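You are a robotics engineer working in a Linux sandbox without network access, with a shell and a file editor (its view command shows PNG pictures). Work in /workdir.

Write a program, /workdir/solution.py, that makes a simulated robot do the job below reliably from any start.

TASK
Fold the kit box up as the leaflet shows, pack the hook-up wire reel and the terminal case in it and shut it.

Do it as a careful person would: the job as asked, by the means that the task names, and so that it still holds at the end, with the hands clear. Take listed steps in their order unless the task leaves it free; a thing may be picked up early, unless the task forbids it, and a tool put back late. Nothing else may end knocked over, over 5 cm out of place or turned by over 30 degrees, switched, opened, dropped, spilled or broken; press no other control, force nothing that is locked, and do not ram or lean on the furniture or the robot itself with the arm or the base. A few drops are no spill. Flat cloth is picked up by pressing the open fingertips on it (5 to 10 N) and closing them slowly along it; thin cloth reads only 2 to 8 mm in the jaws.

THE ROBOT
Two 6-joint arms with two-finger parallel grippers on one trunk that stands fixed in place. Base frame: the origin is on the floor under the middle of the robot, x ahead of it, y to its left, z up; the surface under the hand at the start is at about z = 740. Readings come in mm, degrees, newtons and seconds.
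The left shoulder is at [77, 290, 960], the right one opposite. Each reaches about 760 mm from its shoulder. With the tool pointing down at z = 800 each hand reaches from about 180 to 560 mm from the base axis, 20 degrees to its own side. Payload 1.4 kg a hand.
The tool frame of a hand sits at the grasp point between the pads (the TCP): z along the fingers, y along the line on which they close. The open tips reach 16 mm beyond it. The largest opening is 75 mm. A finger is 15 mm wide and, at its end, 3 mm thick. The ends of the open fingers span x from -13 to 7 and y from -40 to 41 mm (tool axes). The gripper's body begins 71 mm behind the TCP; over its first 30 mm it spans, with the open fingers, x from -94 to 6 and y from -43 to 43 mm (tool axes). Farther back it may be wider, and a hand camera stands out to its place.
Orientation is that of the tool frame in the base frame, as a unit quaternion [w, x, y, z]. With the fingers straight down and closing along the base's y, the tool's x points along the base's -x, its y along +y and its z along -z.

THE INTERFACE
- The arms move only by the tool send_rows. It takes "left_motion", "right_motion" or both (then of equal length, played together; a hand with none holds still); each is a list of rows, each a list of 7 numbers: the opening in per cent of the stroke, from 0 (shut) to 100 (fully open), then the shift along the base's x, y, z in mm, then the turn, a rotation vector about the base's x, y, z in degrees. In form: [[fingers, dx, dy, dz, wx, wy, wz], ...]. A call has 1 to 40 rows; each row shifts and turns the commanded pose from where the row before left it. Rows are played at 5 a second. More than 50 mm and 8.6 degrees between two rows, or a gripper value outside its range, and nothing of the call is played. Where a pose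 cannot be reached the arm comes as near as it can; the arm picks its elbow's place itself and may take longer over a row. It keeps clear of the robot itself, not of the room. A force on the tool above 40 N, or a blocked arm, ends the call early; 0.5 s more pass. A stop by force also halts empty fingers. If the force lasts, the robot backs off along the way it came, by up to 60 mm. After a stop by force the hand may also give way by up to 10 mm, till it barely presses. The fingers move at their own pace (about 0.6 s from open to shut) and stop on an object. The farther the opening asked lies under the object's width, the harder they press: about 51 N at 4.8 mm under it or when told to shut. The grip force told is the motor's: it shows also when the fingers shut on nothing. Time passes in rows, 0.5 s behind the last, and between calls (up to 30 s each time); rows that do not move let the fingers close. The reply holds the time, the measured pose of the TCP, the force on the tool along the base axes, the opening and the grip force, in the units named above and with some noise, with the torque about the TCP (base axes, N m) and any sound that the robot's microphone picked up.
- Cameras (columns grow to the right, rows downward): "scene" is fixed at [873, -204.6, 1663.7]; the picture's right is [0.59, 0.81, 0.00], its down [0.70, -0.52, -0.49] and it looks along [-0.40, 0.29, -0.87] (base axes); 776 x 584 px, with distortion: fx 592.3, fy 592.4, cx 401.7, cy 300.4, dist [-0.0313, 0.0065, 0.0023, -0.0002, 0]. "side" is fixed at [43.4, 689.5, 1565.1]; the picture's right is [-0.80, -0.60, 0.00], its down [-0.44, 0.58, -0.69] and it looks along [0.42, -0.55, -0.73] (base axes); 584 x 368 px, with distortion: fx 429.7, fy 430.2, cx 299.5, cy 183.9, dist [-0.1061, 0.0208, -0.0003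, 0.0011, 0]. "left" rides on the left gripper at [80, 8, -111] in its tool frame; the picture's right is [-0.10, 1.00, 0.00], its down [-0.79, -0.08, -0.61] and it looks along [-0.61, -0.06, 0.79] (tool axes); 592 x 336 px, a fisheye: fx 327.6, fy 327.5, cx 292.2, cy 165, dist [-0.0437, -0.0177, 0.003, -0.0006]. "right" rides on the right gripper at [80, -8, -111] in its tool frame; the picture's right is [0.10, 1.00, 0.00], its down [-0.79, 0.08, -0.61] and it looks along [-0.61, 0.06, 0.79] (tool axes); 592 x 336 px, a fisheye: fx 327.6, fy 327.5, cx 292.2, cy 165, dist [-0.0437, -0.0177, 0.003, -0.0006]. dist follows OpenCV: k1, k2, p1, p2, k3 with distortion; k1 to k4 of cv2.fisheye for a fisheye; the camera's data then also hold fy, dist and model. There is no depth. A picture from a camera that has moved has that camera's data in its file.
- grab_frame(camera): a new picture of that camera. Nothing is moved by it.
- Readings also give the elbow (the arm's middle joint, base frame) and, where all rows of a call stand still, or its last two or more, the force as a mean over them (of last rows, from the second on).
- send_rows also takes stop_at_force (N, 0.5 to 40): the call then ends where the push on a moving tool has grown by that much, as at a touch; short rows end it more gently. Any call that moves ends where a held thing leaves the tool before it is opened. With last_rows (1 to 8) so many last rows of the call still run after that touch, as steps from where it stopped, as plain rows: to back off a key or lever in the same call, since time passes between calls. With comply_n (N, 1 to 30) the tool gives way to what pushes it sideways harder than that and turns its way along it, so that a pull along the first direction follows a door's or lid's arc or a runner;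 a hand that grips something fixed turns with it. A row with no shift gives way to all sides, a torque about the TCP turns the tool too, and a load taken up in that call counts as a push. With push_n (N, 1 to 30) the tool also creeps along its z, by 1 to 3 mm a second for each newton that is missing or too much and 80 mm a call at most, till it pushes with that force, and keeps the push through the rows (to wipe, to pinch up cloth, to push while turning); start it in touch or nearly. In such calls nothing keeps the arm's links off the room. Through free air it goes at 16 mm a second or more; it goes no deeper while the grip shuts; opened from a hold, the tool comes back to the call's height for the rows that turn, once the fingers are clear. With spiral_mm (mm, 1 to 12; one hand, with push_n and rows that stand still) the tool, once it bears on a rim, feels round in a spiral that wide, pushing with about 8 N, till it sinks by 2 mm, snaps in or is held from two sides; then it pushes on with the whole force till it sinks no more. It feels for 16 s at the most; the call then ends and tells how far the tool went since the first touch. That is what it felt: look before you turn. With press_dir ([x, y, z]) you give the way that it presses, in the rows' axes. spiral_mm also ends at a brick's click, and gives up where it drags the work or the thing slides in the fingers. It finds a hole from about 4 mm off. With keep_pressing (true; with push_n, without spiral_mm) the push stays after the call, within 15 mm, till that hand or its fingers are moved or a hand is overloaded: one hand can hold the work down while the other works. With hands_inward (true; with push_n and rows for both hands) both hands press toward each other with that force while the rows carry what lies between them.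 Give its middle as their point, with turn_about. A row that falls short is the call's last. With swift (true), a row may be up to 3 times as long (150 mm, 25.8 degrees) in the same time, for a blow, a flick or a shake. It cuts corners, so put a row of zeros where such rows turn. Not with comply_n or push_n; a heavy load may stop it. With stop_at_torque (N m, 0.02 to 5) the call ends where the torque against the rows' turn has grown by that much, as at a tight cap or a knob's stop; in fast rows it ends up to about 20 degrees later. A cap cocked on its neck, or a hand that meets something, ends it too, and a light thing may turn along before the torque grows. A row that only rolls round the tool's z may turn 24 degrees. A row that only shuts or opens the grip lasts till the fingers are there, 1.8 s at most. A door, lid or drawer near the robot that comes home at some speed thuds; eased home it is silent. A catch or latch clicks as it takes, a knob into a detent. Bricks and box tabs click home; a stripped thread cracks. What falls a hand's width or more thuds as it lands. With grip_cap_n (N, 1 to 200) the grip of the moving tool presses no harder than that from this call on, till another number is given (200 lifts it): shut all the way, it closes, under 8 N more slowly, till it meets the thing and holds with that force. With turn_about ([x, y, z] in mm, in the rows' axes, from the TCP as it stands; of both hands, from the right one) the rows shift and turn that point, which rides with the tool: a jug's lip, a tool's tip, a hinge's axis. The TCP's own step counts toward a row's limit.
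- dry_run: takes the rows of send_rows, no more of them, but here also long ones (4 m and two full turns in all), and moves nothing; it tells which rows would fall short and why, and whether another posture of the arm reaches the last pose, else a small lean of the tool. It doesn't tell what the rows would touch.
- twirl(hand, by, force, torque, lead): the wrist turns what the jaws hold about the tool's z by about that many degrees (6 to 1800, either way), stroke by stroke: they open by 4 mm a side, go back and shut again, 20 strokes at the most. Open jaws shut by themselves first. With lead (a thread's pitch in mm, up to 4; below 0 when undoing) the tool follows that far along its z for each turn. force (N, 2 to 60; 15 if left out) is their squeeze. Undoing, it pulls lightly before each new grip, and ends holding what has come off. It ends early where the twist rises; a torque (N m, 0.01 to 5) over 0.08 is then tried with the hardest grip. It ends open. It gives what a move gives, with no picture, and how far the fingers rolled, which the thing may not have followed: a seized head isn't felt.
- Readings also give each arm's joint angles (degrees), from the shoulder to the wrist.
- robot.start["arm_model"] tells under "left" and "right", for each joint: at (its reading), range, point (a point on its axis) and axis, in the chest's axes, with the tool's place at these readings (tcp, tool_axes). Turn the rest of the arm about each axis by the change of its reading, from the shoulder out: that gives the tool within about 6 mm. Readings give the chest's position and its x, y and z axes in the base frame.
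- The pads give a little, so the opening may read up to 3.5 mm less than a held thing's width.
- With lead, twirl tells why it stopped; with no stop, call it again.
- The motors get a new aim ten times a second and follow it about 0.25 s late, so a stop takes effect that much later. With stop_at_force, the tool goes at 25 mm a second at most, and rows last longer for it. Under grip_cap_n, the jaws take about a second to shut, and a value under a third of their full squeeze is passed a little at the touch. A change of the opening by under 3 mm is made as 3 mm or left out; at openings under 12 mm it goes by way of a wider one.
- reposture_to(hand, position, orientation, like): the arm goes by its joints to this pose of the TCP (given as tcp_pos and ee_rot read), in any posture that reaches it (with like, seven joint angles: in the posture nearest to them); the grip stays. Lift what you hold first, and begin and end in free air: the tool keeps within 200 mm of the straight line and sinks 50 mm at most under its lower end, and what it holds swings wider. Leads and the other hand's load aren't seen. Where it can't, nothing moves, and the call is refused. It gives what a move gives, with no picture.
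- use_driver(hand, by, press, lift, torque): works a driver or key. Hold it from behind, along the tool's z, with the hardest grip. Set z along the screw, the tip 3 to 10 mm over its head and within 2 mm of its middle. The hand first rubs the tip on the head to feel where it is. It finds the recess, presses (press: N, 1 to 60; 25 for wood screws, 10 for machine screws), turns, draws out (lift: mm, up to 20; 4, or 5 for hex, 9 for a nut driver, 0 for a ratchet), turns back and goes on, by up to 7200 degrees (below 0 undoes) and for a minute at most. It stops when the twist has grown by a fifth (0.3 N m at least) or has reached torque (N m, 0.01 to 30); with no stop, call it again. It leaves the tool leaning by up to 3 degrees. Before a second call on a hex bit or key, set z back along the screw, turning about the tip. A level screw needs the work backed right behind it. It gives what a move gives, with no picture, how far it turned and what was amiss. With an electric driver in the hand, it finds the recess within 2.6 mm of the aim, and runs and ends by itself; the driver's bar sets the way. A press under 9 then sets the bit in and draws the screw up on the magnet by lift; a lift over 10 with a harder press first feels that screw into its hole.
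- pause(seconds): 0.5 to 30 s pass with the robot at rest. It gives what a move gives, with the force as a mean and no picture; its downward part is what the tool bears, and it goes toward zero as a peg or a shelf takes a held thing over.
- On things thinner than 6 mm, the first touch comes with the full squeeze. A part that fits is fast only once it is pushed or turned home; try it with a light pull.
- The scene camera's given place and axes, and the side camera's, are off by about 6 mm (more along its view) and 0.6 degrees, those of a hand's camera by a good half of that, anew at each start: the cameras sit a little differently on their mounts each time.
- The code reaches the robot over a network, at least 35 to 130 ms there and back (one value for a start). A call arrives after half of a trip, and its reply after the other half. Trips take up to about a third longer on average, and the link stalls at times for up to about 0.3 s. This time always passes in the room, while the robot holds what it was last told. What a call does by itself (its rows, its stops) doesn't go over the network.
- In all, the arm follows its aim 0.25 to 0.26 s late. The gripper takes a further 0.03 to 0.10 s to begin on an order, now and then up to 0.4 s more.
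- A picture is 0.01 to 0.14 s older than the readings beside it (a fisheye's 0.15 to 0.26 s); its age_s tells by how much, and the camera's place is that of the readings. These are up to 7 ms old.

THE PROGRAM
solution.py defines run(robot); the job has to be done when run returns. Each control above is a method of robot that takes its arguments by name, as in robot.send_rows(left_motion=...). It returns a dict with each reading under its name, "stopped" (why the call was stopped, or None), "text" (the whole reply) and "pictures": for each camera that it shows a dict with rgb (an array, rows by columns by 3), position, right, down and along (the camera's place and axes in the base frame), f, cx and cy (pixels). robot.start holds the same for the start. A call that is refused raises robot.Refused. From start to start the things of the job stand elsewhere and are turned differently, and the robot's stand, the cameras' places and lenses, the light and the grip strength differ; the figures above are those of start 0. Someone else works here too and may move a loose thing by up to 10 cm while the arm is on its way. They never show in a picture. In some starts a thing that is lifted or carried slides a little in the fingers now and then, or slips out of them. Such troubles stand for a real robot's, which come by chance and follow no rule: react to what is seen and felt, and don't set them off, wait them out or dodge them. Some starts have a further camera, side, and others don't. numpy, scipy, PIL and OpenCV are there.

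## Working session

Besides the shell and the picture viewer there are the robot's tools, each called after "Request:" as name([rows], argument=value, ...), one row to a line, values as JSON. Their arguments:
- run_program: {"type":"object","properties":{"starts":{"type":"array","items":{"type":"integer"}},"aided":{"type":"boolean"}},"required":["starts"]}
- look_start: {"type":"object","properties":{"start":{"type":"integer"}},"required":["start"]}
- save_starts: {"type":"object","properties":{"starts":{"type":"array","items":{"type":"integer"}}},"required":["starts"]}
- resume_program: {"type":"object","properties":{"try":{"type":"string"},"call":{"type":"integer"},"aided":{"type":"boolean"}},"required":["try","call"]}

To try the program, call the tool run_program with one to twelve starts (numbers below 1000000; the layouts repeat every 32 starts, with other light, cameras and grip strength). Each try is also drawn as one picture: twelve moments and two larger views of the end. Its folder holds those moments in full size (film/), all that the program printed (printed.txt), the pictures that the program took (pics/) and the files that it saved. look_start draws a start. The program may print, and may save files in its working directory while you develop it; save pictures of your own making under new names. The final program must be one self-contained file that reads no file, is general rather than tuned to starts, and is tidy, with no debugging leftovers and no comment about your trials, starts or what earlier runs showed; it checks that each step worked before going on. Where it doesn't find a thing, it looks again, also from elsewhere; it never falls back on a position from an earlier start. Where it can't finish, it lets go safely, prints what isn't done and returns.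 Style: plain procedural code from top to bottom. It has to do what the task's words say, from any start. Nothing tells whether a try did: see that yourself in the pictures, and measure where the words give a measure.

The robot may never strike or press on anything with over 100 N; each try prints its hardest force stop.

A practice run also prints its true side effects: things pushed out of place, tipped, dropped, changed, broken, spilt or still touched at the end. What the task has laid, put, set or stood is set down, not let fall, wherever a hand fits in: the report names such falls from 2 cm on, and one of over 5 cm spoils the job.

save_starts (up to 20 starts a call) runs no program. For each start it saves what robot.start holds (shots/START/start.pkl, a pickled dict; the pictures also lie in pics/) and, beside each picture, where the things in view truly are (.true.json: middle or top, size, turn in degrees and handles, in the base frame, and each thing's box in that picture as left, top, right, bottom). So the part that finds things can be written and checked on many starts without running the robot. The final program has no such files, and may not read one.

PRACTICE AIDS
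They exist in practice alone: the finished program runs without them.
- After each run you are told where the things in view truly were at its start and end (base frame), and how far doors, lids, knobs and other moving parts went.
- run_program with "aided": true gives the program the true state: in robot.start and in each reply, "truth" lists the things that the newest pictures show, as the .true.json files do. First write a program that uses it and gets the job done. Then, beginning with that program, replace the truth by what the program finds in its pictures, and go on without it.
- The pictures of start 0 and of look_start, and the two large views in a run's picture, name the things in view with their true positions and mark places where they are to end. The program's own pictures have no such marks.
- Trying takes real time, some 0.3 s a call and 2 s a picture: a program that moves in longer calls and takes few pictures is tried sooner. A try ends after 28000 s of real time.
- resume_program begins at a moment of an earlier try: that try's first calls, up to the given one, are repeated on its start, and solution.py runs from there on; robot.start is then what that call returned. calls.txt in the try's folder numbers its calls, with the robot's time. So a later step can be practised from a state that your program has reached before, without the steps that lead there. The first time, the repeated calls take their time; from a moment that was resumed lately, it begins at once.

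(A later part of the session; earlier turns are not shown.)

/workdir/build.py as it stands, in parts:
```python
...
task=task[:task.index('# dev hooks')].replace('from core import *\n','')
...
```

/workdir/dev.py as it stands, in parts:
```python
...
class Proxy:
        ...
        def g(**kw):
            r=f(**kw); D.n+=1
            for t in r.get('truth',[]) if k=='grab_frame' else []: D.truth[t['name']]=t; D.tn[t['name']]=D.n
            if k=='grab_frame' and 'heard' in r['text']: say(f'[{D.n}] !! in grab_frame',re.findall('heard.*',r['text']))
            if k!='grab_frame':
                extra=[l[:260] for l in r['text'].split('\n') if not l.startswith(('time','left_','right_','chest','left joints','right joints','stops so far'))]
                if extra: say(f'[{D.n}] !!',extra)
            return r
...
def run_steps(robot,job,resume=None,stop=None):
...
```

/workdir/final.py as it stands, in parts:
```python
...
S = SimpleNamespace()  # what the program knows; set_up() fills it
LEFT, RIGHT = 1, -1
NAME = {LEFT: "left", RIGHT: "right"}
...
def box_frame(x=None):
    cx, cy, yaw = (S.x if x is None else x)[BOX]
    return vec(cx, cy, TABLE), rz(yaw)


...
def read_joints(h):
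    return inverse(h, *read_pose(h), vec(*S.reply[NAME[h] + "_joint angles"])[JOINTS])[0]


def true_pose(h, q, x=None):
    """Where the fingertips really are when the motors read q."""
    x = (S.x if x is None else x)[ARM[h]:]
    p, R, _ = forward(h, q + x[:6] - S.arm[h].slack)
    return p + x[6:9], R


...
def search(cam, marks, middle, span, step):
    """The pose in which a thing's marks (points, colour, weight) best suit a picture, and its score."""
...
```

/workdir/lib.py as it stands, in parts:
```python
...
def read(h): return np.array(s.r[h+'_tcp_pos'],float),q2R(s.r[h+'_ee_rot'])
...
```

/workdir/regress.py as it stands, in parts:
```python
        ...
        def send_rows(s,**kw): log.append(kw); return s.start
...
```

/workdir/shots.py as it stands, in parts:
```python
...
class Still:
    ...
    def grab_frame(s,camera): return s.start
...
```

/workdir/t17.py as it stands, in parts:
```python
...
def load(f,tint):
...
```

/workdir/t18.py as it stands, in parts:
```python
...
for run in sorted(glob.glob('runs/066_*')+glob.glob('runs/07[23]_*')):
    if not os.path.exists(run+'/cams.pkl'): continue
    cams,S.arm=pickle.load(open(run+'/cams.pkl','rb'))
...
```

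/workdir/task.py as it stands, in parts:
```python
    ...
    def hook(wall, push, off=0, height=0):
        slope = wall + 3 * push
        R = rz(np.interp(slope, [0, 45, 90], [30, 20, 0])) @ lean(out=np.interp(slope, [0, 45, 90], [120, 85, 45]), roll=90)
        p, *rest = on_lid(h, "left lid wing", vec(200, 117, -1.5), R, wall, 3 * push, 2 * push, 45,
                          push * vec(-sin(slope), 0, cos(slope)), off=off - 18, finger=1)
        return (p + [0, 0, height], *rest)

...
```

View /workdir/v.png

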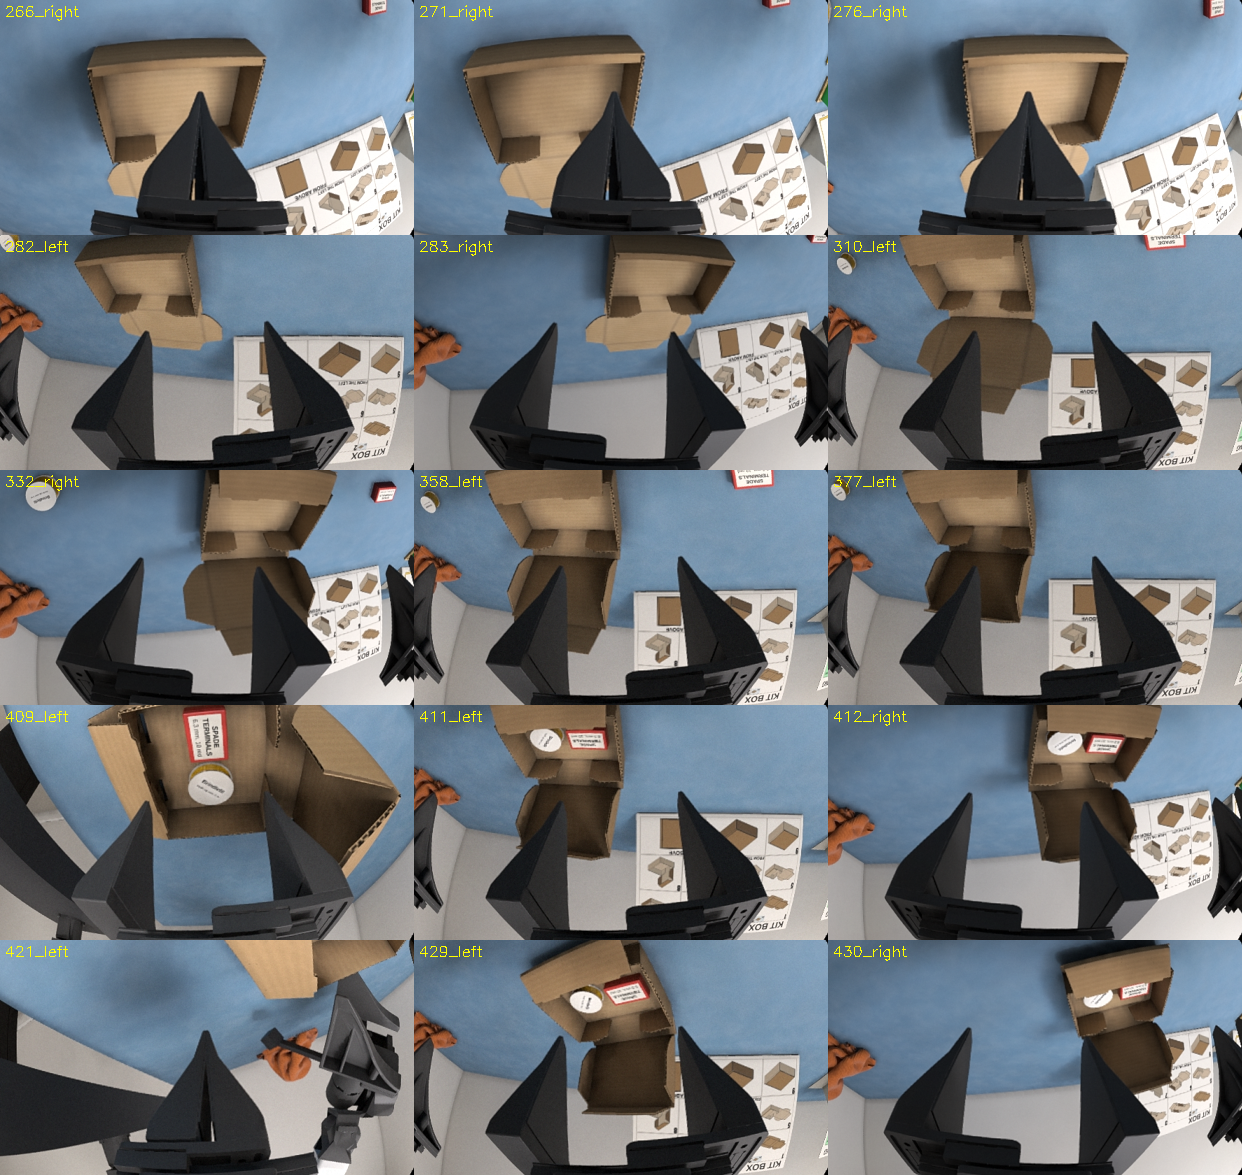

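```bash
cd /workdir && sed -n 203,246p runs/077_start1013/calls.txt | tr '\n' ';'; grep -h "click\|down \|pressed\|squeezed" runs/073_start53/out.txt | sed -n 1,16p | cut -c1-220; cat > solution.py <<'E'
def run(robot):
    print(robot.start['text'][-900:])
    for cam in ('scene','right','left'):
        r=robot.grab_frame(camera=cam)
        print(cam,[(t['name'][8:],t.get('now'),t['centre']) for t in r['truth'] if 'wall' in t['name'] or 'ear' in t['name'] or 'side' in t['name']])
E
```

```text
203 412.7 s send_rows;204 412.8 s grab_frame;205 416.4 s send_rows;206 418.4 s send_rows;207 420.4 s send_rows;208 423.0 s send_rows;209 429.6 s send_rows;210 430.9 s send_rows;211 433.1 s send_rows;212 434.4 s send_rows;213 436.0 s send_rows;214 438.4 s send_rows;215 441.4 s send_rows;216 443.3 s send_rows;217 446.1 s send_rows;218 447.7 s send_rows;219 449.9 s send_rows;220 451.2 s send_rows;221 452.6 s send_rows;222 453.8 s send_rows;223 456.2 s send_rows;224 457.3 s send_rows;225 459.1 s send_rows;226 462.9 s send_rows;227 462.9 s grab_frame;228 464.0 s send_rows;229 467.0 s send_rows;230 469.6 s send_rows;231 470.8 s send_rows;232 470.8 s grab_frame;233 471.9 s send_rows;234 474.9 s send_rows;235 477.4 s send_rows;236 479.0 s send_rows;237 479.1 s grab_frame;238 480.1 s send_rows;239 483.1 s send_rows;240 485.7 s send_rows;241 488.5 s send_rows;242 488.5 s grab_frame;243 488.7 s grab_frame;244 490.8 s send_rows;245 492.1 s send_rows;246 492.2 s grab_frame;[218] down l: tip[-65.5  24.5  27.5] lag[-5.1  2.5  1. ] F[0.7 0.8 4.8] w40.0
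[225] squeezed l: tip[-62.8  23.5  13.5] lag[ 0.2  1.5 -0.5] F[ 1.6 -0.2 -0.9] w8.9
[227] down 17
[229] down 21
[231] !! ['heard: click, click']
[231] down 25
[239] pressed
[240]   pressed r: tip[-67.1  -2.3  48. ] lag[-4.6 -2.3 -4. ] F[ 0.7 -0.9 26.2] w0.0
[297] squeezed 2.3 l: tip[ 81.8  44.6 111.6] lag[-3.1 -3.4  2.3] F[-0.7 -0.8  0.6] w14.9 r: tip[ 82.5 -43.1 165.7] lag[-1.3  1.9 -2.2] F[ 0.   0.7 -1.3] w2.7
[326] squeezed 2.1 l: tip[ 83.8  43.8 167.2] lag[ 0.  -1.2 -0.8] F[-1.1 -1.2  0.9] w2.7 r: tip[ 82.2 -47.1 106.5] lag[-2.7  0.9 -2.8] F[-1.9  1.1  0.9] w11.6
[347] squeezed 1.9 l: tip[ 83.3   8.1 173. ] lag[ 0.1 -3.9  0. ] F[ 2.2 -1.7 -0.9] w2.4 r: tip[ 80.1 -45.8 108.6] lag[-3.   2.2 -0.5] F[-1.7  0.6 -0.3] w16.5
[420] pressed l: tip[-82.2   8.7  63.1] lag[-0.6  0.7  1.5] F[ 1.1 -0.6 -0.7] w0.0 r: tip[ 42.3 -14.1  43.7] lag[-5.  -3.6 -6.3] F[-0.7 -0.1  3.1] w58.1
```

Request:
resume_program(try="077_start1013", call=240, aided=true)

```text
start 1013: the program crashed; ended at 486 s after 1 calls; force stops 0; side effects: none; picture: runs/078_start1013/film.png
truly, at the start (base frame, mm): kit box middle [377.0, -117.0, 741.0], turned -56.0 degrees; hook-up wire reel middle [311.0, -328.0, 749.0], turned -87.0 degrees; kit box inside top [379.0, -116.0, 743.0], turned -56.0 degrees; terminal case middle [310.0, 181.0, 749.0], turned -100.0 degrees; kit box left side middle [318.0, -29.0, 741.0], turned to -0.0 degrees (shut 90.0, open 0.0); kit box right front ear middle [359.0, -256.0, 741.0], turned to -0.0 degrees (shut 90.0, open 0.0); kit box left front ear middle [242.0, -81.0, 741.0], turned to -0.0 degrees (shut 90.0, open 0.0); kit box left back ear middle [394.0, 21.0, 741.0], turned to 0.0 degrees (shut 90.0, open 0.0); kit box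 inner wall middle [256.0, -198.0, 741.0], turned to 0.0 degrees (shut 90.0, open 0.0); kit box wall top middle [279.0, -183.0, 741.0], turned to -0.0 degrees (shut 90.0, open 0.0); kit box front wall middle [302.0, -167.0, 741.0], turned to -0.0 degrees (shut 90.0, open 0.0); kit box right side middle [436.0, -205.0, 741.0], turned to -0.0 degrees (shut 90.0, open 0.0); kit box left lid wing middle [473.0, 61.0, 741.0], turned to 0.0 degrees (shut 90.0, open 0.0); kit box back wall middle [453.0, -67.0, 741.0], turned to -0.0 degrees (shut 90.0, open 0.0); kit box right back ear middle [511.0, -155.0, 741.0], turned to 0.0 degrees (shut 90.0, open 0.0); kit box lid middle [524.0, -19.0, 741.0], turned to -0.0 degrees (shut 90.0, open 0.0)
truly, at the end (base frame, mm): kit box middle [453.0, -63.0, 742.0], turned -91.0 degrees; hook-up wire reel middle [311.0, -328.0, 749.0], turned -87.0 degrees; kit box inside top [454.0, -63.0, 743.0], turned -91.0 degrees; terminal case middle [293.0, 235.0, 749.0], turned -69.0 degrees; kit box wall top middle [389.0, -63.0, 791.0], turned to 70.2 degrees (shut 90.0, open 0.0); kit box right front ear middle [389.0, -115.0, 766.0], turned to 89.6 degrees (shut 90.0, open 0.0); kit box inner wall middle [393.0, -63.0, 768.0], turned to 107.2 degrees (shut 90.0, open 0.0); kit box front wall middle [386.0, -62.0, 766.0], turned to 89.7 degrees (shut 90.0, open 0.0); kit box right side middle [452.0, -146.0, 766.0], turned to 88.4 degrees (shut 90.0, open 0.0); kit box left front ear middle [390.0, -10.0, 766.0], turned to 89.6 degrees (shut 90.0, open 0.0); kit box right back ear middle [516.0, -119.0, 766.0], turned to 88.0 degrees (shut 90.0, open 0.0); kit box left side middle [454.0, 19.0, 766.0], turned to 88.4 degrees (shut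 90.0, open 0.0); kit box left back ear middle [518.0, -9.0, 766.0], turned to 87.2 degrees (shut 90.0, open 0.0); kit box back wall middle [544.0, -65.0, 742.0], turned to -0.2 degrees (shut 90.0, open 0.0); kit box lid middle [629.0, -66.0, 741.0], turned to 0.2 degrees (shut 90.0, open 0.0); kit box right lid wing middle [631.0, -161.0, 742.0], turned to 0.0 degrees (shut 90.0, open 0.0)
truly, parts that move: kit box left side turns from 90 (shut) to 0 (open) degrees: -0 at the start, -0 to 142.7 on the way, 88.4 at the end; kit box right front ear turns from 90 (shut) to 0 (open) degrees: -0 at the start, -14.1 to 151.8 on the way, 89.6 at the end; kit box left front ear turns from 90 (shut) to 0 (open) degrees: -0 at the start, -18 to 148.9 on the way, 89.6 at the end; kit box left back ear turns from 90 (shut) to 0 (open) degrees: 0 at the start, -17.9 to 149.6 on the way, 87.2 at the end; kit box inner wall turns from 90 (shut) to 0 (open) degrees: 0 at the start, 0 to 110 on the way, 107.2 at the end; kit box wall top turns from 90 (shut) to 0 (open) degrees: -0 at the start, -0 to 97.4 on the way, 70.2 at the end; kit box front wall turns from 90 (shut) to 0 (open) degrees: -0 at the start, -0 to 91.4 on the way, 89.7 at the end; kit box right side turns from 90 (shut) to 0 (open) degrees: -0 at the start, -0 to 141.3 on the way, 88.4 at the end
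time: 485.7
left_tcp_pos: [274.1, 297.7, 950.2]
left_ee_rot: [-0.031, -0.025, 0.999, -0.017]
left_contact_force: [-0.2, -0.1, -0.6]
left_wrist_torque: [0.0, -0.02, -0.01]
left_gripper_width: 74.9
left_gripper_force: 0.0
left_joint angles: [-1.3, 0.7, 0.0, 111.4, 71.4, 88.0, 1.5]
left_elbow: [83.2, 299.9, 1224.0]
right_tcp_pos: [388.5, -104.3, 867.2]
right_ee_rot: [0.039, 0.008, 0.987, 0.153]
right_contact_force: [-0.3, -0.1, -1.1]
right_wrist_torque: [-0.03, -0.05, -0.01]
right_gripper_width: 0.0
right_gripper_force: 38.3
right_joint angles: [21.9, 26.8, 0.0, 99.0, 43.1, 75.5, 24.2]
right_elbow: [189.0, -248.1, 1196.0]
right joints allow a turn about the tool's z of: [90.0, -150.0]
chest position: [-0.0, -0.2, 959.9]
chest axes: [[1.0, 0.0, 0.0], [0.0, 1.0, 0.0], [0.0, 0.0, 1.0]]
Traceback (most recent call last):
  File "solution.py", line 5, in run
    print(cam,[(t['name'][8:],t.get('now'),t['centre']) for t in r['truth'] if 'wall' in t['name'] or 'ear' in t['name'] or 'side' in t['name']])
                                           ~^^^^^^^^^^
KeyError: 'centre'
```

```bash
cd /workdir && for r in runs/07[23]_* runs/066_*; do python3 - $r <<'E'
import sys,re
L=open(sys.argv[1]+'/out.txt').read().split('\n')
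i=[k for k,l in enumerate(L) if re.search(r'\] squeezed l',l)]
if not i: sys.exit()
o=[]
for l in L[i[0]:]:
    if 'checkpoint lock' in l: break
    m=re.search(r'\] (squeezed|down \d+|pressed)',l)
    if m: o.append(m[1][:7].replace('down ','d')+(''.join(re.findall(r' tip\[.*?\]| w[\d.]+',l)) if 'squeezed' in l else ''))
    if 'heard' in l: o.append('C'*l.count('click'))
    if 'stopped' in l: o.append('STOP')
    if l.startswith('      T'): o+=re.findall(r'(?:wt|iw)=[\d.]+',l)
print(sys.argv[1][5:].replace('_start','/'),' '.join(o)[:230])
E
done; grep -n "3 borne\|borne" old/*.py | head; ls -t old | head -20
```

```text
072/41 squeeze tip[-61.6  23.7  11.3] w8.9 iw=106.6 wt=73.6 d17 iw=105.7 wt=74.6 d21 iw=104.2 wt=76.1 CC d25 iw=100.3 wt=80.2 pressed iw=89.8 wt=89.4
072/51 squeeze tip[-62.5  22.6   9.9] w8.7 iw=108.8 wt=71.4 d17 iw=107.0 wt=73.2 d21 iw=104.2 wt=76.2 CC d25 iw=99.9 wt=80.6 pressed iw=91.6 wt=87.6
072/52 squeeze tip[-59.4  22.7  13.7] w8.9 iw=107.8 wt=72.4 d17 iw=106.2 wt=74.0 d21 iw=104.6 wt=75.7 CC d25 iw=100.1 wt=80.3 pressed iw=91.2 wt=88.0
072/53 squeeze tip[-61.5  22.9  15.6] w8.9 iw=106.6 wt=73.7 d17 iw=105.7 wt=74.6 d21 iw=101.5 wt=79.0 CC d25 iw=99.8 wt=80.7 pressed iw=91.3 wt=87.8
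072/54 squeeze tip[-60.6  22.6  12.5] w8.9 iw=107.5 wt=72.7 d17 iw=106.6 wt=73.6 d21 iw=104.3 wt=76.1 CC d25 iw=99.9 wt=80.5 pressed iw=91.3 wt=87.8
072/55 squeeze tip[-60.8  25.7   8.9] w8.7 iw=107.1 wt=73.1 d17 iw=106.0 wt=74.3 d21 iw=105.3 wt=75.0 d25 iw=104.4 wt=76.0 d28 iw=102.7 wt=77.7 CC pressed iw=90.7 wt=88.4
072/56 squeeze tip[-64.4  26.3  11.4] w8.9 iw=109.2 wt=70.9 d17 iw=107.2 wt=73.0 d21 iw=104.1 wt=76.2 d25 iw=100.9 wt=79.6 CC d28 pressed iw=92.1 wt=87.0
072/57 squeeze tip[-61.4  23.1  12. ] w8.9 iw=109.5 wt=70.6 d17 iw=108.5 wt=71.6 d21 iw=107.0 wt=73.2 CC d25 iw=100.4 wt=80.0 pressed iw=91.4 wt=87.7
072/58 squeeze tip[-63.   22.8  12.4] w9.0 iw=107.4 wt=72.8 d17 iw=106.4 wt=73.8 d21 iw=104.1 wt=76.2 CC d25 iw=99.9 wt=80.5 pressed iw=91.2 wt=88.0
072/59 squeeze tip[-63.9  24.3  10.3] w8.9 iw=107.6 wt=72.6 d17 d21 wt=73.3 d25 iw=105.9 wt=74.4 d28 iw=104.4 wt=75.9 CC pressed iw=94.6 wt=84.5
072/60 squeeze tip[-61.4  23.6   9. ] w8.9 iw=107.1 wt=73.1 d17 iw=105.0 wt=75.3 d21 iw=101.5 wt=78.9 CC d25 iw=100.2 wt=80.2 pressed iw=91.0 wt=88.2
072/61 squeeze tip[-60.7  22.2  14. ] w8.8 iw=107.9 wt=72.3 d17 iw=107.2 wt=73.0 d21 iw=106.0 wt=74.2 d25 iw=104.2 wt=76.1 CC d28 iw=100.1 wt=80.4 pressed iw=90.3 wt=88.8
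073/32 squeeze tip[-61.5  23.3  10.8] w8.8 iw=106.5 wt=73.7 d17 iw=105.4 wt=74.9 d21 iw=103.8 wt=76.5 d25 iw=100.2 wt=80.2 d28 pressed iw=90.2 wt=89.0 pressed pressed iw=89.4 wt=89.7 wt=89.0 iw=90.7 wt=88.4
073/37 squeeze tip[-64.4  24.8  10.3] w9.0 iw=108.2 wt=71.9 d17 iw=106.1 wt=74.2 d21 iw=100.5 wt=80.0 CC d25 pressed iw=90.4 wt=88.7
073/41 squeeze tip[-59.7  24.4  14.8] w8.9 iw=108.0 wt=72.2 d17 iw=107.0 wt=73.2 d21 iw=105.3 wt=74.9 CC d25 iw=100.0 wt=80.4 pressed iw=90.4 wt=88.8
073/43 squeeze tip[-60.2  22.2  13.7] w8.7 iw=107.6 wt=72.6 d17 iw=104.4 wt=75.9 CC d21 iw=100.2 wt=80.3 pressed iw=90.3 wt=88.8
073/45 squeeze tip[-64.9  26.6   8.7] w8.8 iw=110.4 wt=69.6 d17 iw=109.1 wt=71.0 d21 iw=107.4 wt=72.8 d25 iw=104.9 wt=75.4 d28 iw=103.0 wt=77.4 CC pressed iw=91.6 wt=87.5
073/50 squeeze tip[-63.   23.7   9.8] w9.0 iw=108.8 wt=71.3 d17 iw=107.1 wt=73.1 d21 iw=104.3 wt=76.0 CC d25 iw=100.0 wt=80.4 pressed iw=90.3 wt=88.8
073/51 squeeze tip[-62.2  23.9   8.5] w8.7 iw=110.8 wt=69.3 d17 d21 iw=109.3 wt=70.8 d25 iw=108.1 wt=72.1 d28 iw=107.1 wt=73.1 CC pressed iw=92.0 wt=87.1
073/53 squeeze tip[-62.8  23.5  13.5] w8.9 iw=108.4 wt=71.8 d17 iw=107.1 wt=73.1 d21 iw=104.6 wt=75.7 CC d25 iw=99.9 wt=80.5 pressed iw=91.1 wt=88.1
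073/57 squeeze tip[-61.9  23.9   9.1] w8.9 iw=106.6 wt=73.7 d17 iw=105.5 wt=74.8 d21 iw=104.5 wt=75.9 d25 iw=101.1 wt=79.4 CC d28 pressed iw=91.0 wt=88.2
073/58 squeeze tip[-61.2  24.5  11.3] w9.0 iw=106.9 wt=73.3 d17 iw=106.0 wt=74.2 d21 iw=104.3 wt=76.1 CC d25 iw=100.2 wt=80.2 pressed iw=91.2 wt=88.0
073/62 squeeze tip[-64.4  25.5   8.4] w9.0 iw=109.3 wt=70.8 d17 iw=108.4 wt=71.8 d21 iw=106.8 wt=73.5 d25 iw=103.1 wt=77.3 CC d28 iw=100.3 wt=80.1 pressed iw=91.0 wt=88.1
073/63 squeeze tip[-60.7  23.1  14.4] w8.7 iw=106.4 wt=73.8 d17 iw=104.1 wt=76.2 CC d21 iw=100.2 wt=80.2 pressed iw=90.5 wt=88.6
066/36 squeeze tip[-66.2  24.3   9.9] w9.0 iw=107.0 wt=73.2 d17 iw=105.6 wt=74.7 d21 iw=102.5 wt=77.9 CC d25 iw=100.1 wt=80.3 pressed iw=89.9 wt=89.2
066/40 squeeze tip[-63.   25.1  10.7] w8.8 iw=109.1 wt=71.0 d17 iw=107.8 wt=72.4 d21 iw=104.0 wt=76.4 CC d25 iw=100.5 wt=80.0 pressed iw=92.8 wt=86.3
066/42 squeeze tip[-61.8  24.9  13.3] w9.0 iw=107.3 wt=72.9 d17 iw=104.6 wt=75.7 CC d21 iw=100.2 wt=80.3 pressed iw=90.7 wt=88.4
066/43 squeeze tip[-60.2  24.1  13.5] w33.8 iw=8.8 wt=8.8 iw=6.4 iw=12.9 wt=29.9 iw=13.9 wt=55.6 iw=16.7 wt=56.9 wt=58.4 wt=59.7 wt=60.7 wt=61.8 wt=62.5 wt=63.4 iw=17.6 wt=64.6 wt=68.8 squeeze tip[-43.5  15.4  53.7] w0.0 iw=12.7 wt=74.8 
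066/44 squeeze tip[-59.7  22.8  13.4] w8.8 iw=107.1 wt=73.1 d17 d21 iw=105.6 wt=74.7 CC d25 iw=100.1 wt=80.4 pressed iw=90.8 wt=88.4
066/46 squeeze tip[-62.7  22.9   9.8] w9.0 iw=106.8 wt=73.4 d17 iw=106.0 wt=74.3 d21 iw=104.9 wt=75.4 d25 iw=102.7 wt=77.7 d28 iw=100.9 wt=79.6 CC pressed iw=94.2 wt=84.9
066/47 squeeze tip[-60.8  23.2  13.7] w8.9 iw=107.4 wt=72.8 d17 iw=106.7 wt=73.5 d21 iw=105.3 wt=75.0 d25 iw=100.6 wt=79.8 CC d28 pressed iw=92.5 wt=86.7
066/48 squeeze tip[-64.3  25.6  11.3] w9.0 iw=108.6 wt=71.6 d17 iw=107.1 wt=73.1 CC d21 iw=100.2 wt=80.2 pressed iw=92.1 wt=87.0
066/49 squeeze tip[-59.   22.3  14.3] w9.0 iw=107.1 wt=73.1 d17 iw=105.8 wt=74.5 d21 iw=100.9 wt=79.5 CC d25 iw=100.1 wt=80.3 pressed iw=91.0 wt=88.1
066/50 squeeze tip[-61.9  24.6  11.6] w8.8 iw=110.1 wt=70.0 d17 iw=108.1 wt=72.1 d21 iw=104.2 wt=76.1 CC d25 iw=100.0 wt=80.5 pressed iw=90.7 wt=88.5
old/final_076.py:1286:    borne = lag(h)[2] > -12
old/final_076.py:1288:    return borne
old/final_076.py:1302:    borne = 0
old/final_076.py:1304:        if not borne or S.clicks < 2:
old/final_076.py:1305:            borne += press_front(v)
old/final_076.py:1306:    check(borne == 3 or borne and S.clicks >= 2, "the inner wall hasn't gone home")
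old/final_077.py:1287:    borne = lag(h)[2] > -12
old/final_077.py:1289:    return borne
old/final_077.py:1303:    borne = 0
old/final_077.py:1305:        if not borne or S.clicks < 2:
final_077.py
final_076.py
task_075.py
core_075.py
core_073.py
task_073.py
core_068.py
task_068.py
core_065.py
task_065.py
core_061.py
task_061.py
core_059.py
task_059.py
exp7.py
task7.py
core7.py
exp4.py
kin.py
vis.py
```

```bash
cd /workdir && python3 - <<'E'
# unaided runs: number of presses (grab_frames between clinch and view_box) 
import glob
for r in sorted(glob.glob('runs/07[67]_start10*')):
    c=[l.split() for l in open(r+'/calls.txt')]
    t=[float(x[1]) for x in c]; k=''.join({'send_rows':'s','grab_frame':'g','pause':'p'}.get(x[3],'r') for x in c)
    import re
    m=re.search(r'g(s{17,})((?:gssss)+)gg',k)
    print(r[5:],(len(m[1]),len(m[2])//5,[round(t[i]-t[i-1],1) for i in range(m.end(1)-12,m.end(1))]) if m else None)
E
cat > solution.py <<'E'
import sys; sys.path.insert(0,'/workdir')
from dev import *
import task
hook(task)
def run(robot):
    run_steps(robot,task.JOB,stop='lock_front')
E
```

```text
076_start1000 (23, 1, [3.2, 2.4, 2.8, 2.1, 2.2, 1.3, 1.4, 1.2, 2.3, 1.2, 1.8, 3.8])
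076_start1001 None
076_start1002 (26, 1, [1.6, 2.5, 3.4, 2.6, 2.9, 1.6, 2.3, 1.4, 2.3, 1.2, 1.9, 3.7])
076_start1003 (21, 1, [2.5, 3.4, 2.7, 2.9, 1.6, 2.3, 1.5, 1.5, 2.4, 1.3, 1.9, 3.6])
076_start1004 (25, 1, [2.4, 3.4, 1.9, 2.8, 1.6, 2.1, 1.4, 1.3, 2.4, 1.1, 1.8, 3.6])
076_start1005 (27, 1, [2.4, 3.3, 2.5, 2.8, 1.6, 2.2, 1.4, 1.4, 2.4, 1.2, 1.8, 3.7])
076_start1006 (22, 1, [3.4, 2.5, 2.8, 1.6, 2.1, 1.4, 1.4, 1.1, 2.4, 1.2, 1.7, 3.4])
076_start1007 (23, 1, [2.4, 3.4, 1.9, 2.9, 1.5, 2.2, 1.3, 1.4, 2.4, 1.1, 1.8, 3.6])
076_start1008 (22, 1, [3.4, 2.0, 2.8, 1.5, 2.2, 1.4, 1.3, 1.2, 2.4, 1.2, 1.7, 3.6])
076_start1009 (23, 1, [2.4, 3.4, 2.0, 2.8, 1.6, 2.3, 1.3, 1.5, 2.4, 1.2, 1.8, 3.4])
076_start1010 (27, 1, [2.4, 3.0, 2.6, 2.8, 1.6, 2.1, 1.4, 1.4, 2.4, 1.2, 1.8, 4.2])
076_start1011 (25, 1, [3.0, 2.5, 2.8, 1.5, 2.2, 1.4, 1.4, 1.2, 2.4, 1.1, 1.8, 4.1])
077_start1012 (25, 1, [3.4, 2.5, 2.8, 1.5, 2.2, 1.4, 1.4, 1.1, 2.4, 1.2, 1.7, 3.6])
077_start1013 (22, 3, [3.0, 1.9, 2.8, 1.6, 2.2, 1.3, 1.4, 1.2, 2.4, 1.1, 1.8, 3.8])
077_start1014 None
077_start1015 (22, 1, [3.5, 2.0, 2.9, 1.6, 2.3, 1.4, 1.4, 1.3, 2.4, 1.3, 1.8, 3.6])
077_start1016 (26, 1, [1.6, 2.4, 3.4, 2.5, 2.8, 1.6, 2.1, 1.4, 2.2, 1.2, 1.8, 3.6])
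077_start1017 (28, 1, [3.4, 2.0, 2.8, 1.6, 2.2, 1.4, 1.3, 1.2, 2.4, 1.2, 1.8, 3.6])
077_start1018 (22, 1, [1.7, 2.4, 3.2, 2.1, 2.8, 1.6, 2.2, 1.5, 2.2, 1.2, 1.8, 3.7])
077_start1019 (25, 1, [3.5, 2.0, 2.9, 1.6, 2.2, 1.5, 1.4, 1.3, 2.4, 1.3, 1.8, 3.5])
077_start1020 (20, 1, [1.6, 2.4, 2.9, 2.0, 2.8, 1.5, 2.2, 1.3, 2.2, 1.2, 1.7, 3.8])
077_start1021 (22, 1, [3.5, 2.6, 2.8, 1.7, 2.2, 1.5, 1.4, 1.3, 2.5, 1.2, 1.9, 3.6])
077_start1022 (20, 1, [1.5, 2.4, 3.3, 2.0, 2.7, 1.6, 2.1, 1.4, 2.1, 1.2, 1.7, 3.6])
077_start1023 (26, 1, [1.6, 2.3, 3.0, 2.5, 2.7, 1.6, 2.2, 1.3, 2.2, 1.1, 1.8, 3.8])
```

Request:
run_program(starts=[1013], aided=true)

```text
start 1013: the program ran to its end; ended at 470 s after 249 calls; force stops 0; side effects: none; picture: runs/079_start1013/film.png
truly, at the start (base frame, mm): kit box middle [377.0, -117.0, 741.0], turned -56.0 degrees; hook-up wire reel middle [311.0, -328.0, 749.0], turned -87.0 degrees; kit box inside top [379.0, -116.0, 743.0], turned -56.0 degrees; terminal case middle [310.0, 181.0, 749.0], turned -100.0 degrees; kit box left side middle [318.0, -29.0, 741.0], turned to -0.0 degrees (shut 90.0, open 0.0); kit box right front ear middle [359.0, -256.0, 741.0], turned to -0.0 degrees (shut 90.0, open 0.0); kit box left front ear middle [242.0, -81.0, 741.0], turned to -0.0 degrees (shut 90.0, open 0.0); kit box left back ear middle [394.0, 21.0, 741.0], turned to 0.0 degrees (shut 90.0, open 0.0); kit box inner wall middle [256.0, -198.0, 741.0], turned to 0.0 degrees (shut 90.0, open 0.0); kit box wall top middle [279.0, -183.0, 741.0], turned to -0.0 degrees (shut 90.0, open 0.0); kit box front wall middle [302.0, -167.0, 741.0], turned to -0.0 degrees (shut 90.0, open 0.0); kit box right side middle [436.0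, -205.0, 741.0], turned to -0.0 degrees (shut 90.0, open 0.0); kit box left lid wing middle [473.0, 61.0, 741.0], turned to 0.0 degrees (shut 90.0, open 0.0); kit box back wall middle [453.0, -67.0, 741.0], turned to -0.0 degrees (shut 90.0, open 0.0); kit box right back ear middle [511.0, -155.0, 741.0], turned to 0.0 degrees (shut 90.0, open 0.0); kit box lid middle [524.0, -19.0, 741.0], turned to -0.0 degrees (shut 90.0, open 0.0)
truly, at the end (base frame, mm): kit box middle [453.0, -60.0, 742.0], turned -91.0 degrees; hook-up wire reel middle [311.0, -328.0, 749.0], turned -87.0 degrees; kit box inside top [455.0, -60.0, 743.0], turned -91.0 degrees; terminal case middle [294.0, 231.0, 749.0], turned -68.0 degrees; kit box right front ear middle [389.0, -111.0, 766.0], turned to 89.6 degrees (shut 90.0, open 0.0); kit box wall top middle [390.0, -59.0, 790.0], turned to 88.7 degrees (shut 90.0, open 0.0); kit box left front ear middle [391.0, -6.0, 766.0], turned to 89.6 degrees (shut 90.0, open 0.0); kit box right side middle [452.0, -142.0, 766.0], turned to 89.1 degrees (shut 90.0, open 0.0); kit box front wall middle [386.0, -59.0, 766.0], turned to 89.4 degrees (shut 90.0, open 0.0); kit box left side middle [454.0, 22.0, 766.0], turned to 89.1 degrees (shut 90.0, open 0.0); kit box inner wall middle [394.0, -59.0, 766.0], turned to 90.4 degrees (shut 90.0, open 0.0); kit box right back ear middle [517.0, -116.0, 766.0], turned to 88.1 degrees (shut 90.0, open 0.0); kit box left back ear middle [519.0, -6.0, 766.0], turned to 87.4 degrees (shut 90.0, open 0.0); kit box back wall middle [544.0, -61.0, 742.0], turned to -0.1 degrees (shut 90.0, open 0.0); kit box right lid wing middle [631.0, -157.0, 742.0], turned to 0.0 degrees (shut 90.0, open 0.0); kit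 box left lid wing middle [634.0, 33.0, 742.0], turned to 0.2 degrees (shut 90.0, open 0.0)
truly, parts that move: kit box left side turns from 90 (shut) to 0 (open) degrees: -0 at the start, -0 to 142.9 on the way, 89.1 at the end; kit box right front ear turns from 90 (shut) to 0 (open) degrees: -0 at the start, -17 to 151 on the way, 89.6 at the end; kit box left front ear turns from 90 (shut) to 0 (open) degrees: -0 at the start, -18.7 to 151.1 on the way, 89.6 at the end; kit box left back ear turns from 90 (shut) to 0 (open) degrees: 0 at the start, -18.7 to 149.7 on the way, 87.4 at the end; kit box inner wall turns from 90 (shut) to 0 (open) degrees: 0 at the start, 0 to 106.9 on the way, 90.4 at the end; kit box wall top turns from 90 (shut) to 0 (open) degrees: -0 at the start, -0 to 97.6 on the way, 88.7 at the end; kit box front wall turns from 90 (shut) to 0 (open) degrees: -0 at the start, -0 to 91.1 on the way, 89.4 at the end; kit box right side turns from 90 (shut) to 0 (open) degrees: -0 at the start, -0 to 142.3 on the way, 89.1 at the end
```

```bash
cd /workdir && cat > t22.py <<'E'
import pickle,glob,sys
from dev import *
for run in sorted(sum([glob.glob(f'runs/{p}_*') for p in sys.argv[1:]],[])):
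    cams,S.arm=pickle.load(open(run+'/cams.pkl','rb')); o=[]
    for c in cams:
        if c['tag'] in('deep',) or c['tag']=='squeezed' or c['tag'].startswith('down '):
            S.reply=c['reply']; S.x=c['x']
            for h in NAME: S.arm[h].slack=c['slack'][h]
            org,B=box_frame(); p,R=true_pose(LEFT,read_joints(LEFT)); t=B.T@(p-org); R=B.T@R
            b=c['truth'].get('kit box',{})
            o.append(f"{c['tag'][-2:]}: u{t[0]:.0f} z{t[2]:.1f} p{np.degrees(np.arcsin(R[0,2])):.0f} F{c['reply']['left_contact_force'][2]:.0f} g{c['reply']['left_gripper_force']:.0f} wt{c['ang'].get('wall top',0):.0f}"+(f" t{b.get('tilt')}" if b.get('tilt') else ''))
    print(run[5:].replace('_start','/'),' | '.join(o[:6]))
E
python3 t22.py 072 073 079
```

```text
072/41 ep: u-60 z10.3 p-2 F4 g2 wt97 | ed: u-62 z11.3 p0 F-2 g20 wt74 | 17: u-62 z11.2 p1 F18 g20 wt75 t1 | 21: u-63 z10.3 p1 F20 g21 wt76 | 25: u-64 z9.2 p0 F24 g21 wt80
072/51 ep: u-58 z9.8 p-1 F3 g2 wt93 | ed: u-62 z9.9 p0 F-1 g22 wt71 | 17: u-63 z9.5 p1 F15 g20 wt73 | 21: u-64 z8.5 p1 F18 g20 wt76 | 25: u-65 z6.7 p0 F22 g20 wt81
072/52 ep: u-57 z12.7 p-1 F2 g1 wt96 | ed: u-59 z13.7 p1 F0 g20 wt72 | 17: u-60 z12.2 p1 F16 g20 wt74 t1 | 21: u-62 z10.8 p1 F18 g20 wt76 t1 | 25: u-63 z9.6 p1 F25 g20 wt80 t1
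072/53 ep: u-52 z16.5 p-0 F3 g1 wt96 | ed: u-61 z15.6 p1 F-1 g22 wt74 t1 | 17: u-60 z15.9 p1 F17 g20 wt75 t1 | 21: u-61 z15.6 p1 F21 g20 wt79 t1 | 25: u-62 z12.3 p1 F26 g21 wt81 t1
072/54 ep: u-54 z13.1 p-0 F4 g1 wt96 | ed: u-61 z12.5 p1 F-0 g22 wt73 t1 | 17: u-60 z13.8 p1 F17 g20 wt74 t1 | 21: u-62 z12.6 p1 F23 g20 wt76 t1 | 25: u-63 z10.5 p1 F27 g20 wt80 t1
072/55 ep: u-56 z6.2 p-1 F2 g1 wt92 | ed: u-61 z8.9 p0 F-1 g24 wt73 | 17: u-64 z6.3 p-0 F16 g24 wt74 | 21: u-65 z5.0 p-0 F20 g25 wt75 | 25: u-66 z4.8 p-0 F22 g24 wt76 | 28: u-66 z4.3 p-0 F25 g24 wt78
072/56 ep: u-59 z9.3 p-2 F3 g2 wt93 | ed: u-64 z11.4 p-0 F-1 g19 wt71 t1 | 17: u-67 z8.5 p-0 F15 g19 wt73 | 21: u-68 z8.0 p-0 F19 g19 wt76 | 25: u-70 z6.4 p-1 F24 g19 wt80 | 28: u-71 z3.9 p-1 F26 g19 wt80
072/57 ep: u-57 z11.3 p-1 F3 g2 wt96 | ed: u-61 z12.0 p0 F-0 g19 wt71 | 17: u-62 z12.1 p1 F17 g20 wt72 | 21: u-63 z11.0 p0 F19 g20 wt73 | 25: u-64 z9.7 p0 F25 g20 wt80
072/58 ep: u-57 z11.7 p-1 F3 g1 wt97 | ed: u-63 z12.4 p0 F-1 g20 wt73 | 17: u-63 z13.3 p0 F16 g20 wt74 | 21: u-64 z12.9 p0 F20 g20 wt76 | 25: u-65 z11.6 p0 F26 g20 wt80
072/59 ep: u-56 z8.0 p-1 F2 g2 wt74 | ed: u-64 z10.3 p-0 F-1 g19 wt73 t1 | 17: u-66 z7.2 p-0 F14 g20 wt73 | 21: u-67 z6.8 p-0 F18 g20 wt73 | 25: u-68 z5.2 p-1 F22 g19 wt74 | 28: u-69 z2.9 p-1 F26 g20 wt76
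072/60 ep: u-57 z7.1 p-1 F3 g2 wt95 | ed: u-61 z9.0 p0 F-1 g19 wt73 | 17: u-62 z7.7 p1 F15 g20 wt75 | 21: u-63 z6.3 p1 F18 g20 wt79 | 25: u-64 z5.3 p0 F24 g20 wt80
072/61 ep: u-57 z12.7 p-1 F3 g2 wt96 | ed: u-61 z14.0 p1 F-0 g20 wt72 | 17: u-61 z12.5 p1 F17 g20 wt73 t1 | 21: u-62 z11.2 p1 F18 g21 wt74 t1 | 25: u-64 z9.8 p1 F22 g21 wt76 t1 | 28: u-64 z9.2 p1 F26 g22 wt80 t1
073/32 ep: u-53 z10.8 p-1 F1 g2 wt95 | ed: u-62 z10.8 p0 F-1 g21 wt74 | 17: u-62 z9.6 p0 F16 g21 wt75 | 21: u-63 z8.8 p0 F18 g21 wt76 | 25: u-64 z7.3 p0 F22 g20 wt80 | 28: u-64 z6.8 p0 F25 g21 wt80
073/37 ep: u-59 z9.9 p-1 F3 g3 wt97 | ed: u-64 z10.3 p0 F-1 g18 wt72 | 17: u-65 z9.6 p0 F14 g19 wt74 | 21: u-66 z8.0 p0 F19 g18 wt80 | 25: u-67 z6.3 p0 F24 g19 wt80
073/41 ep: u-54 z14.5 p-1 F3 g1 wt96 | ed: u-60 z14.8 p1 F-0 g20 wt72 t1 | 17: u-59 z14.9 p1 F17 g20 wt73 t1 | 21: u-61 z13.6 p1 F21 g20 wt75 t1 | 25: u-61 z12.4 p1 F27 g20 wt80 t1
073/43 ep: u-60 z12.2 p-2 F3 g2 wt97 | ed: u-60 z13.7 p1 F-1 g19 wt73 | 17: u-60 z12.9 p1 F16 g19 wt76 | 21: u-63 z11.0 p1 F21 g20 wt80
073/45 ep: u-58 z6.1 p-1 F1 g2 wt82 | ed: u-65 z8.7 p0 F-2 g19 wt70 | 17: u-67 z5.9 p0 F14 g20 wt71 | 21: u-68 z4.7 p-0 F16 g19 wt73 | 25: u-70 z3.1 p-0 F20 g19 wt75 | 28: u-70 z1.7 p-0 F25 g19 wt77
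073/50 ep: u-60 z8.5 p-2 F1 g4 wt96 | ed: u-63 z9.8 p0 F-1 g21 wt71 | 17: u-63 z10.1 p1 F16 g20 wt73 | 21: u-64 z8.6 p0 F19 g21 wt76 | 25: u-64 z6.5 p0 F24 g19 wt80
073/51 ep: u-56 z7.2 p-1 F2 g2 wt76 | ed: u-62 z8.5 p0 F-0 g22 wt69 | 17: u-63 z7.8 p0 F16 g20 wt70 | 21: u-64 z7.0 p0 F18 g20 wt71 | 25: u-65 z6.1 p0 F23 g20 wt72 | 28: u-65 z3.9 p0 F26 g20 wt73
073/53 ep: u-54 z12.9 p-0 F2 g0 wt96 | ed: u-63 z13.5 p0 F-1 g22 wt72 | 17: u-61 z14.3 p1 F19 g20 wt73 | 21: u-62 z13.3 p1 F22 g20 wt76 | 25: u-63 z12.1 p1 F27 g21 wt80
073/57 ep: u-55 z12.1 p-1 F4 g2 wt96 | ed: u-62 z9.1 p-0 F-1 g20 wt74 | 17: u-64 z7.5 p0 F16 g20 wt75 | 21: u-65 z7.2 p0 F19 g20 wt76 | 25: u-66 z5.9 p-0 F23 g20 wt79 | 28: u-67 z3.1 p-0 F27 g20 wt80
073/58 ep: u-53 z10.5 p-1 F2 g1 wt96 | ed: u-61 z11.3 p0 F-1 g19 wt73 | 17: u-61 z11.8 p1 F17 g20 wt74 | 21: u-63 z10.4 p0 F20 g20 wt76 | 25: u-63 z10.2 p0 F25 g20 wt80
073/62 ep: u-60 z7.8 p-1 F3 g1 wt96 | ed: u-64 z8.4 p0 F-0 g20 wt71 | 17: u-65 z8.7 p1 F14 g20 wt72 | 21: u-65 z8.0 p0 F18 g20 wt74 | 25: u-66 z7.1 p0 F24 g20 wt77 | 28: u-68 z2.6 p0 F27 g20 wt80
073/63 ep: u-60 z13.5 p-2 F3 g2 wt97 | ed: u-61 z14.4 p1 F0 g19 wt74 | 17: u-60 z14.6 p1 F17 g20 wt76 t1 | 21: u-61 z13.8 p1 F22 g19 wt80 t1
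079/1013 ep: u-53 z18.7 p-0 F4 g1 wt97 | ed: u-60 z18.1 p1 F-0 g22 wt73 t1 | 17: u-58 z18.6 p2 F19 g20 wt75 t1 | 21: u-60 z16.9 p2 F24 g21 wt80 t1
```

```bash
cd /workdir && cat > solution.py <<'E'
def run(robot):
    def show(r):
        t={t['name'][8:]:t.get('now') for t in robot.grab_frame(camera='scene')['truth'] if 'wall' in t['name']}
        print(r['left_tcp_pos'],r['left_ee_rot'],r['left_contact_force'],r['left_gripper_width'],r['left_gripper_force'],t,[l for l in r['text'].split('\n') if 'heard' in l or 'stop' in l])
    show(robot.start)
    for i in range(3):
        show(robot.send_rows(left_motion=[[0,0,0,-3,0,0,0]]*2+[[0]*7]*2))
E
grep -n "look r\|deep\|squeezed\|down \|back \|heard" runs/079_start1013/out.txt | tail -12 | cut -c1-200; python3 - <<'E'
import pickle
cams,_=pickle.load(open('/workdir/runs/079_start1013/cams.pkl','rb'))
for c in cams:
    if c['tag'] in('deep','squeezed') or c['tag'].startswith('down'): r=c['reply']; print(c['tag'],r['left_tcp_pos'],r['left_ee_rot'],r['left_contact_force'],c['truth']['kit box']['centre'])
E
```

```text
101:[185]   look r 320/395 off0.00 box [423.4 -60.1   0.9] err [ 2.4 -2.1  0.9] ls=87~0/84.6 rs=86~0/84.5 rfe=88~0/88.5 lbe=86~0/87.9 rbe=87~0/88.6
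107:[203]   look r 144/224 off0.00 box [423.2 -58.6   0.2] err [2.2 0.4 0.2] ls=87~0/84.9 rs=86~0/84.5 lfe=90~0/89.0 lbe=87~0/87.9 rbe=87~0/88.6
110:[211]   look r 203/300 off0.00 box [451.7 -59.9  -1. ] err [ 2.7 -0.9 -0. ] ls=87~0/84.8 rs=86~0/84.6 lfe=90~0/88.0 lbe=87~0/87.8 rbe=87~0/88.5 fw=20~1/19.8
118:[222] back 0 l: tip[-59.2  25.3  36.2] lag[-3.   3.3 -3.1] F[ 0.6 -0.3  5.2] w52.6
120:[224] down l: tip[-63.2  24.7  28.6] lag[-2.8  2.7  2.1] F[-0.2  0.4  4.3] w40.3
122:[228] deep l: tip[-53.   23.1  18.7] lag[-2.5  1.1  4.7] F[-0.   0.3  3.9] w34.6
124:[231] squeezed l: tip[-59.6  22.8  18.1] lag[3.4 0.8 4.1] F[ 0.2  0.  -0.4] w8.9
126:[233] down 17
128:[235] !! ['heard: click, click']
129:[235] down 21
131:[241]   look r 140/271 off0.00 box [455.8 -59.6  -1.1] err [ 2.8  0.4 -0.1] ls=89~0/88.7 rs=88~0/88.7 lfe=90~1/89.6 rfe=89~1/89.6 rbe=87~0/88.1 fw=89~1/89.5 wt=80~3/80.2 iw=100~3/98.9
136:[248]   look r 221/262 off0.00 box [455.  -60.   -1.1] err [ 2.  -0.  -0.1] lfe=89~1/89.6 rfe=88~1/89.6 lbe=85~1/87.4 rbe=86~1/88.1 fw=90~1/89.4 wt=90~1/88.7 iw=90~1/90.4
down [381.7, -17.1, 777.8] [0.145, 0.688, 0.693, -0.16] [-0.2, 0.4, 4.3] [449.0, -59.0, 741.0]
deep [395.8, -21.2, 771.5] [0.085, 0.688, 0.706, -0.143] [0.0, 0.3, 3.9] [448.0, -59.0, 741.0]
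squeezed [389.3, -21.5, 770.8] [0.096, 0.689, 0.705, -0.137] [0.2, 0.0, -0.4] [454.0, -60.0, 743.0]
down 17 [387.8, -18.7, 767.7] [0.092, 0.689, 0.706, -0.133] [1.1, -0.6, 18.6] [453.0, -60.0, 743.0]
down 21 [385.7, -16.2, 765.3] [0.088, 0.689, 0.707, -0.132] [0.6, 0.8, 23.5] [453.0, -60.0, 743.0]
```

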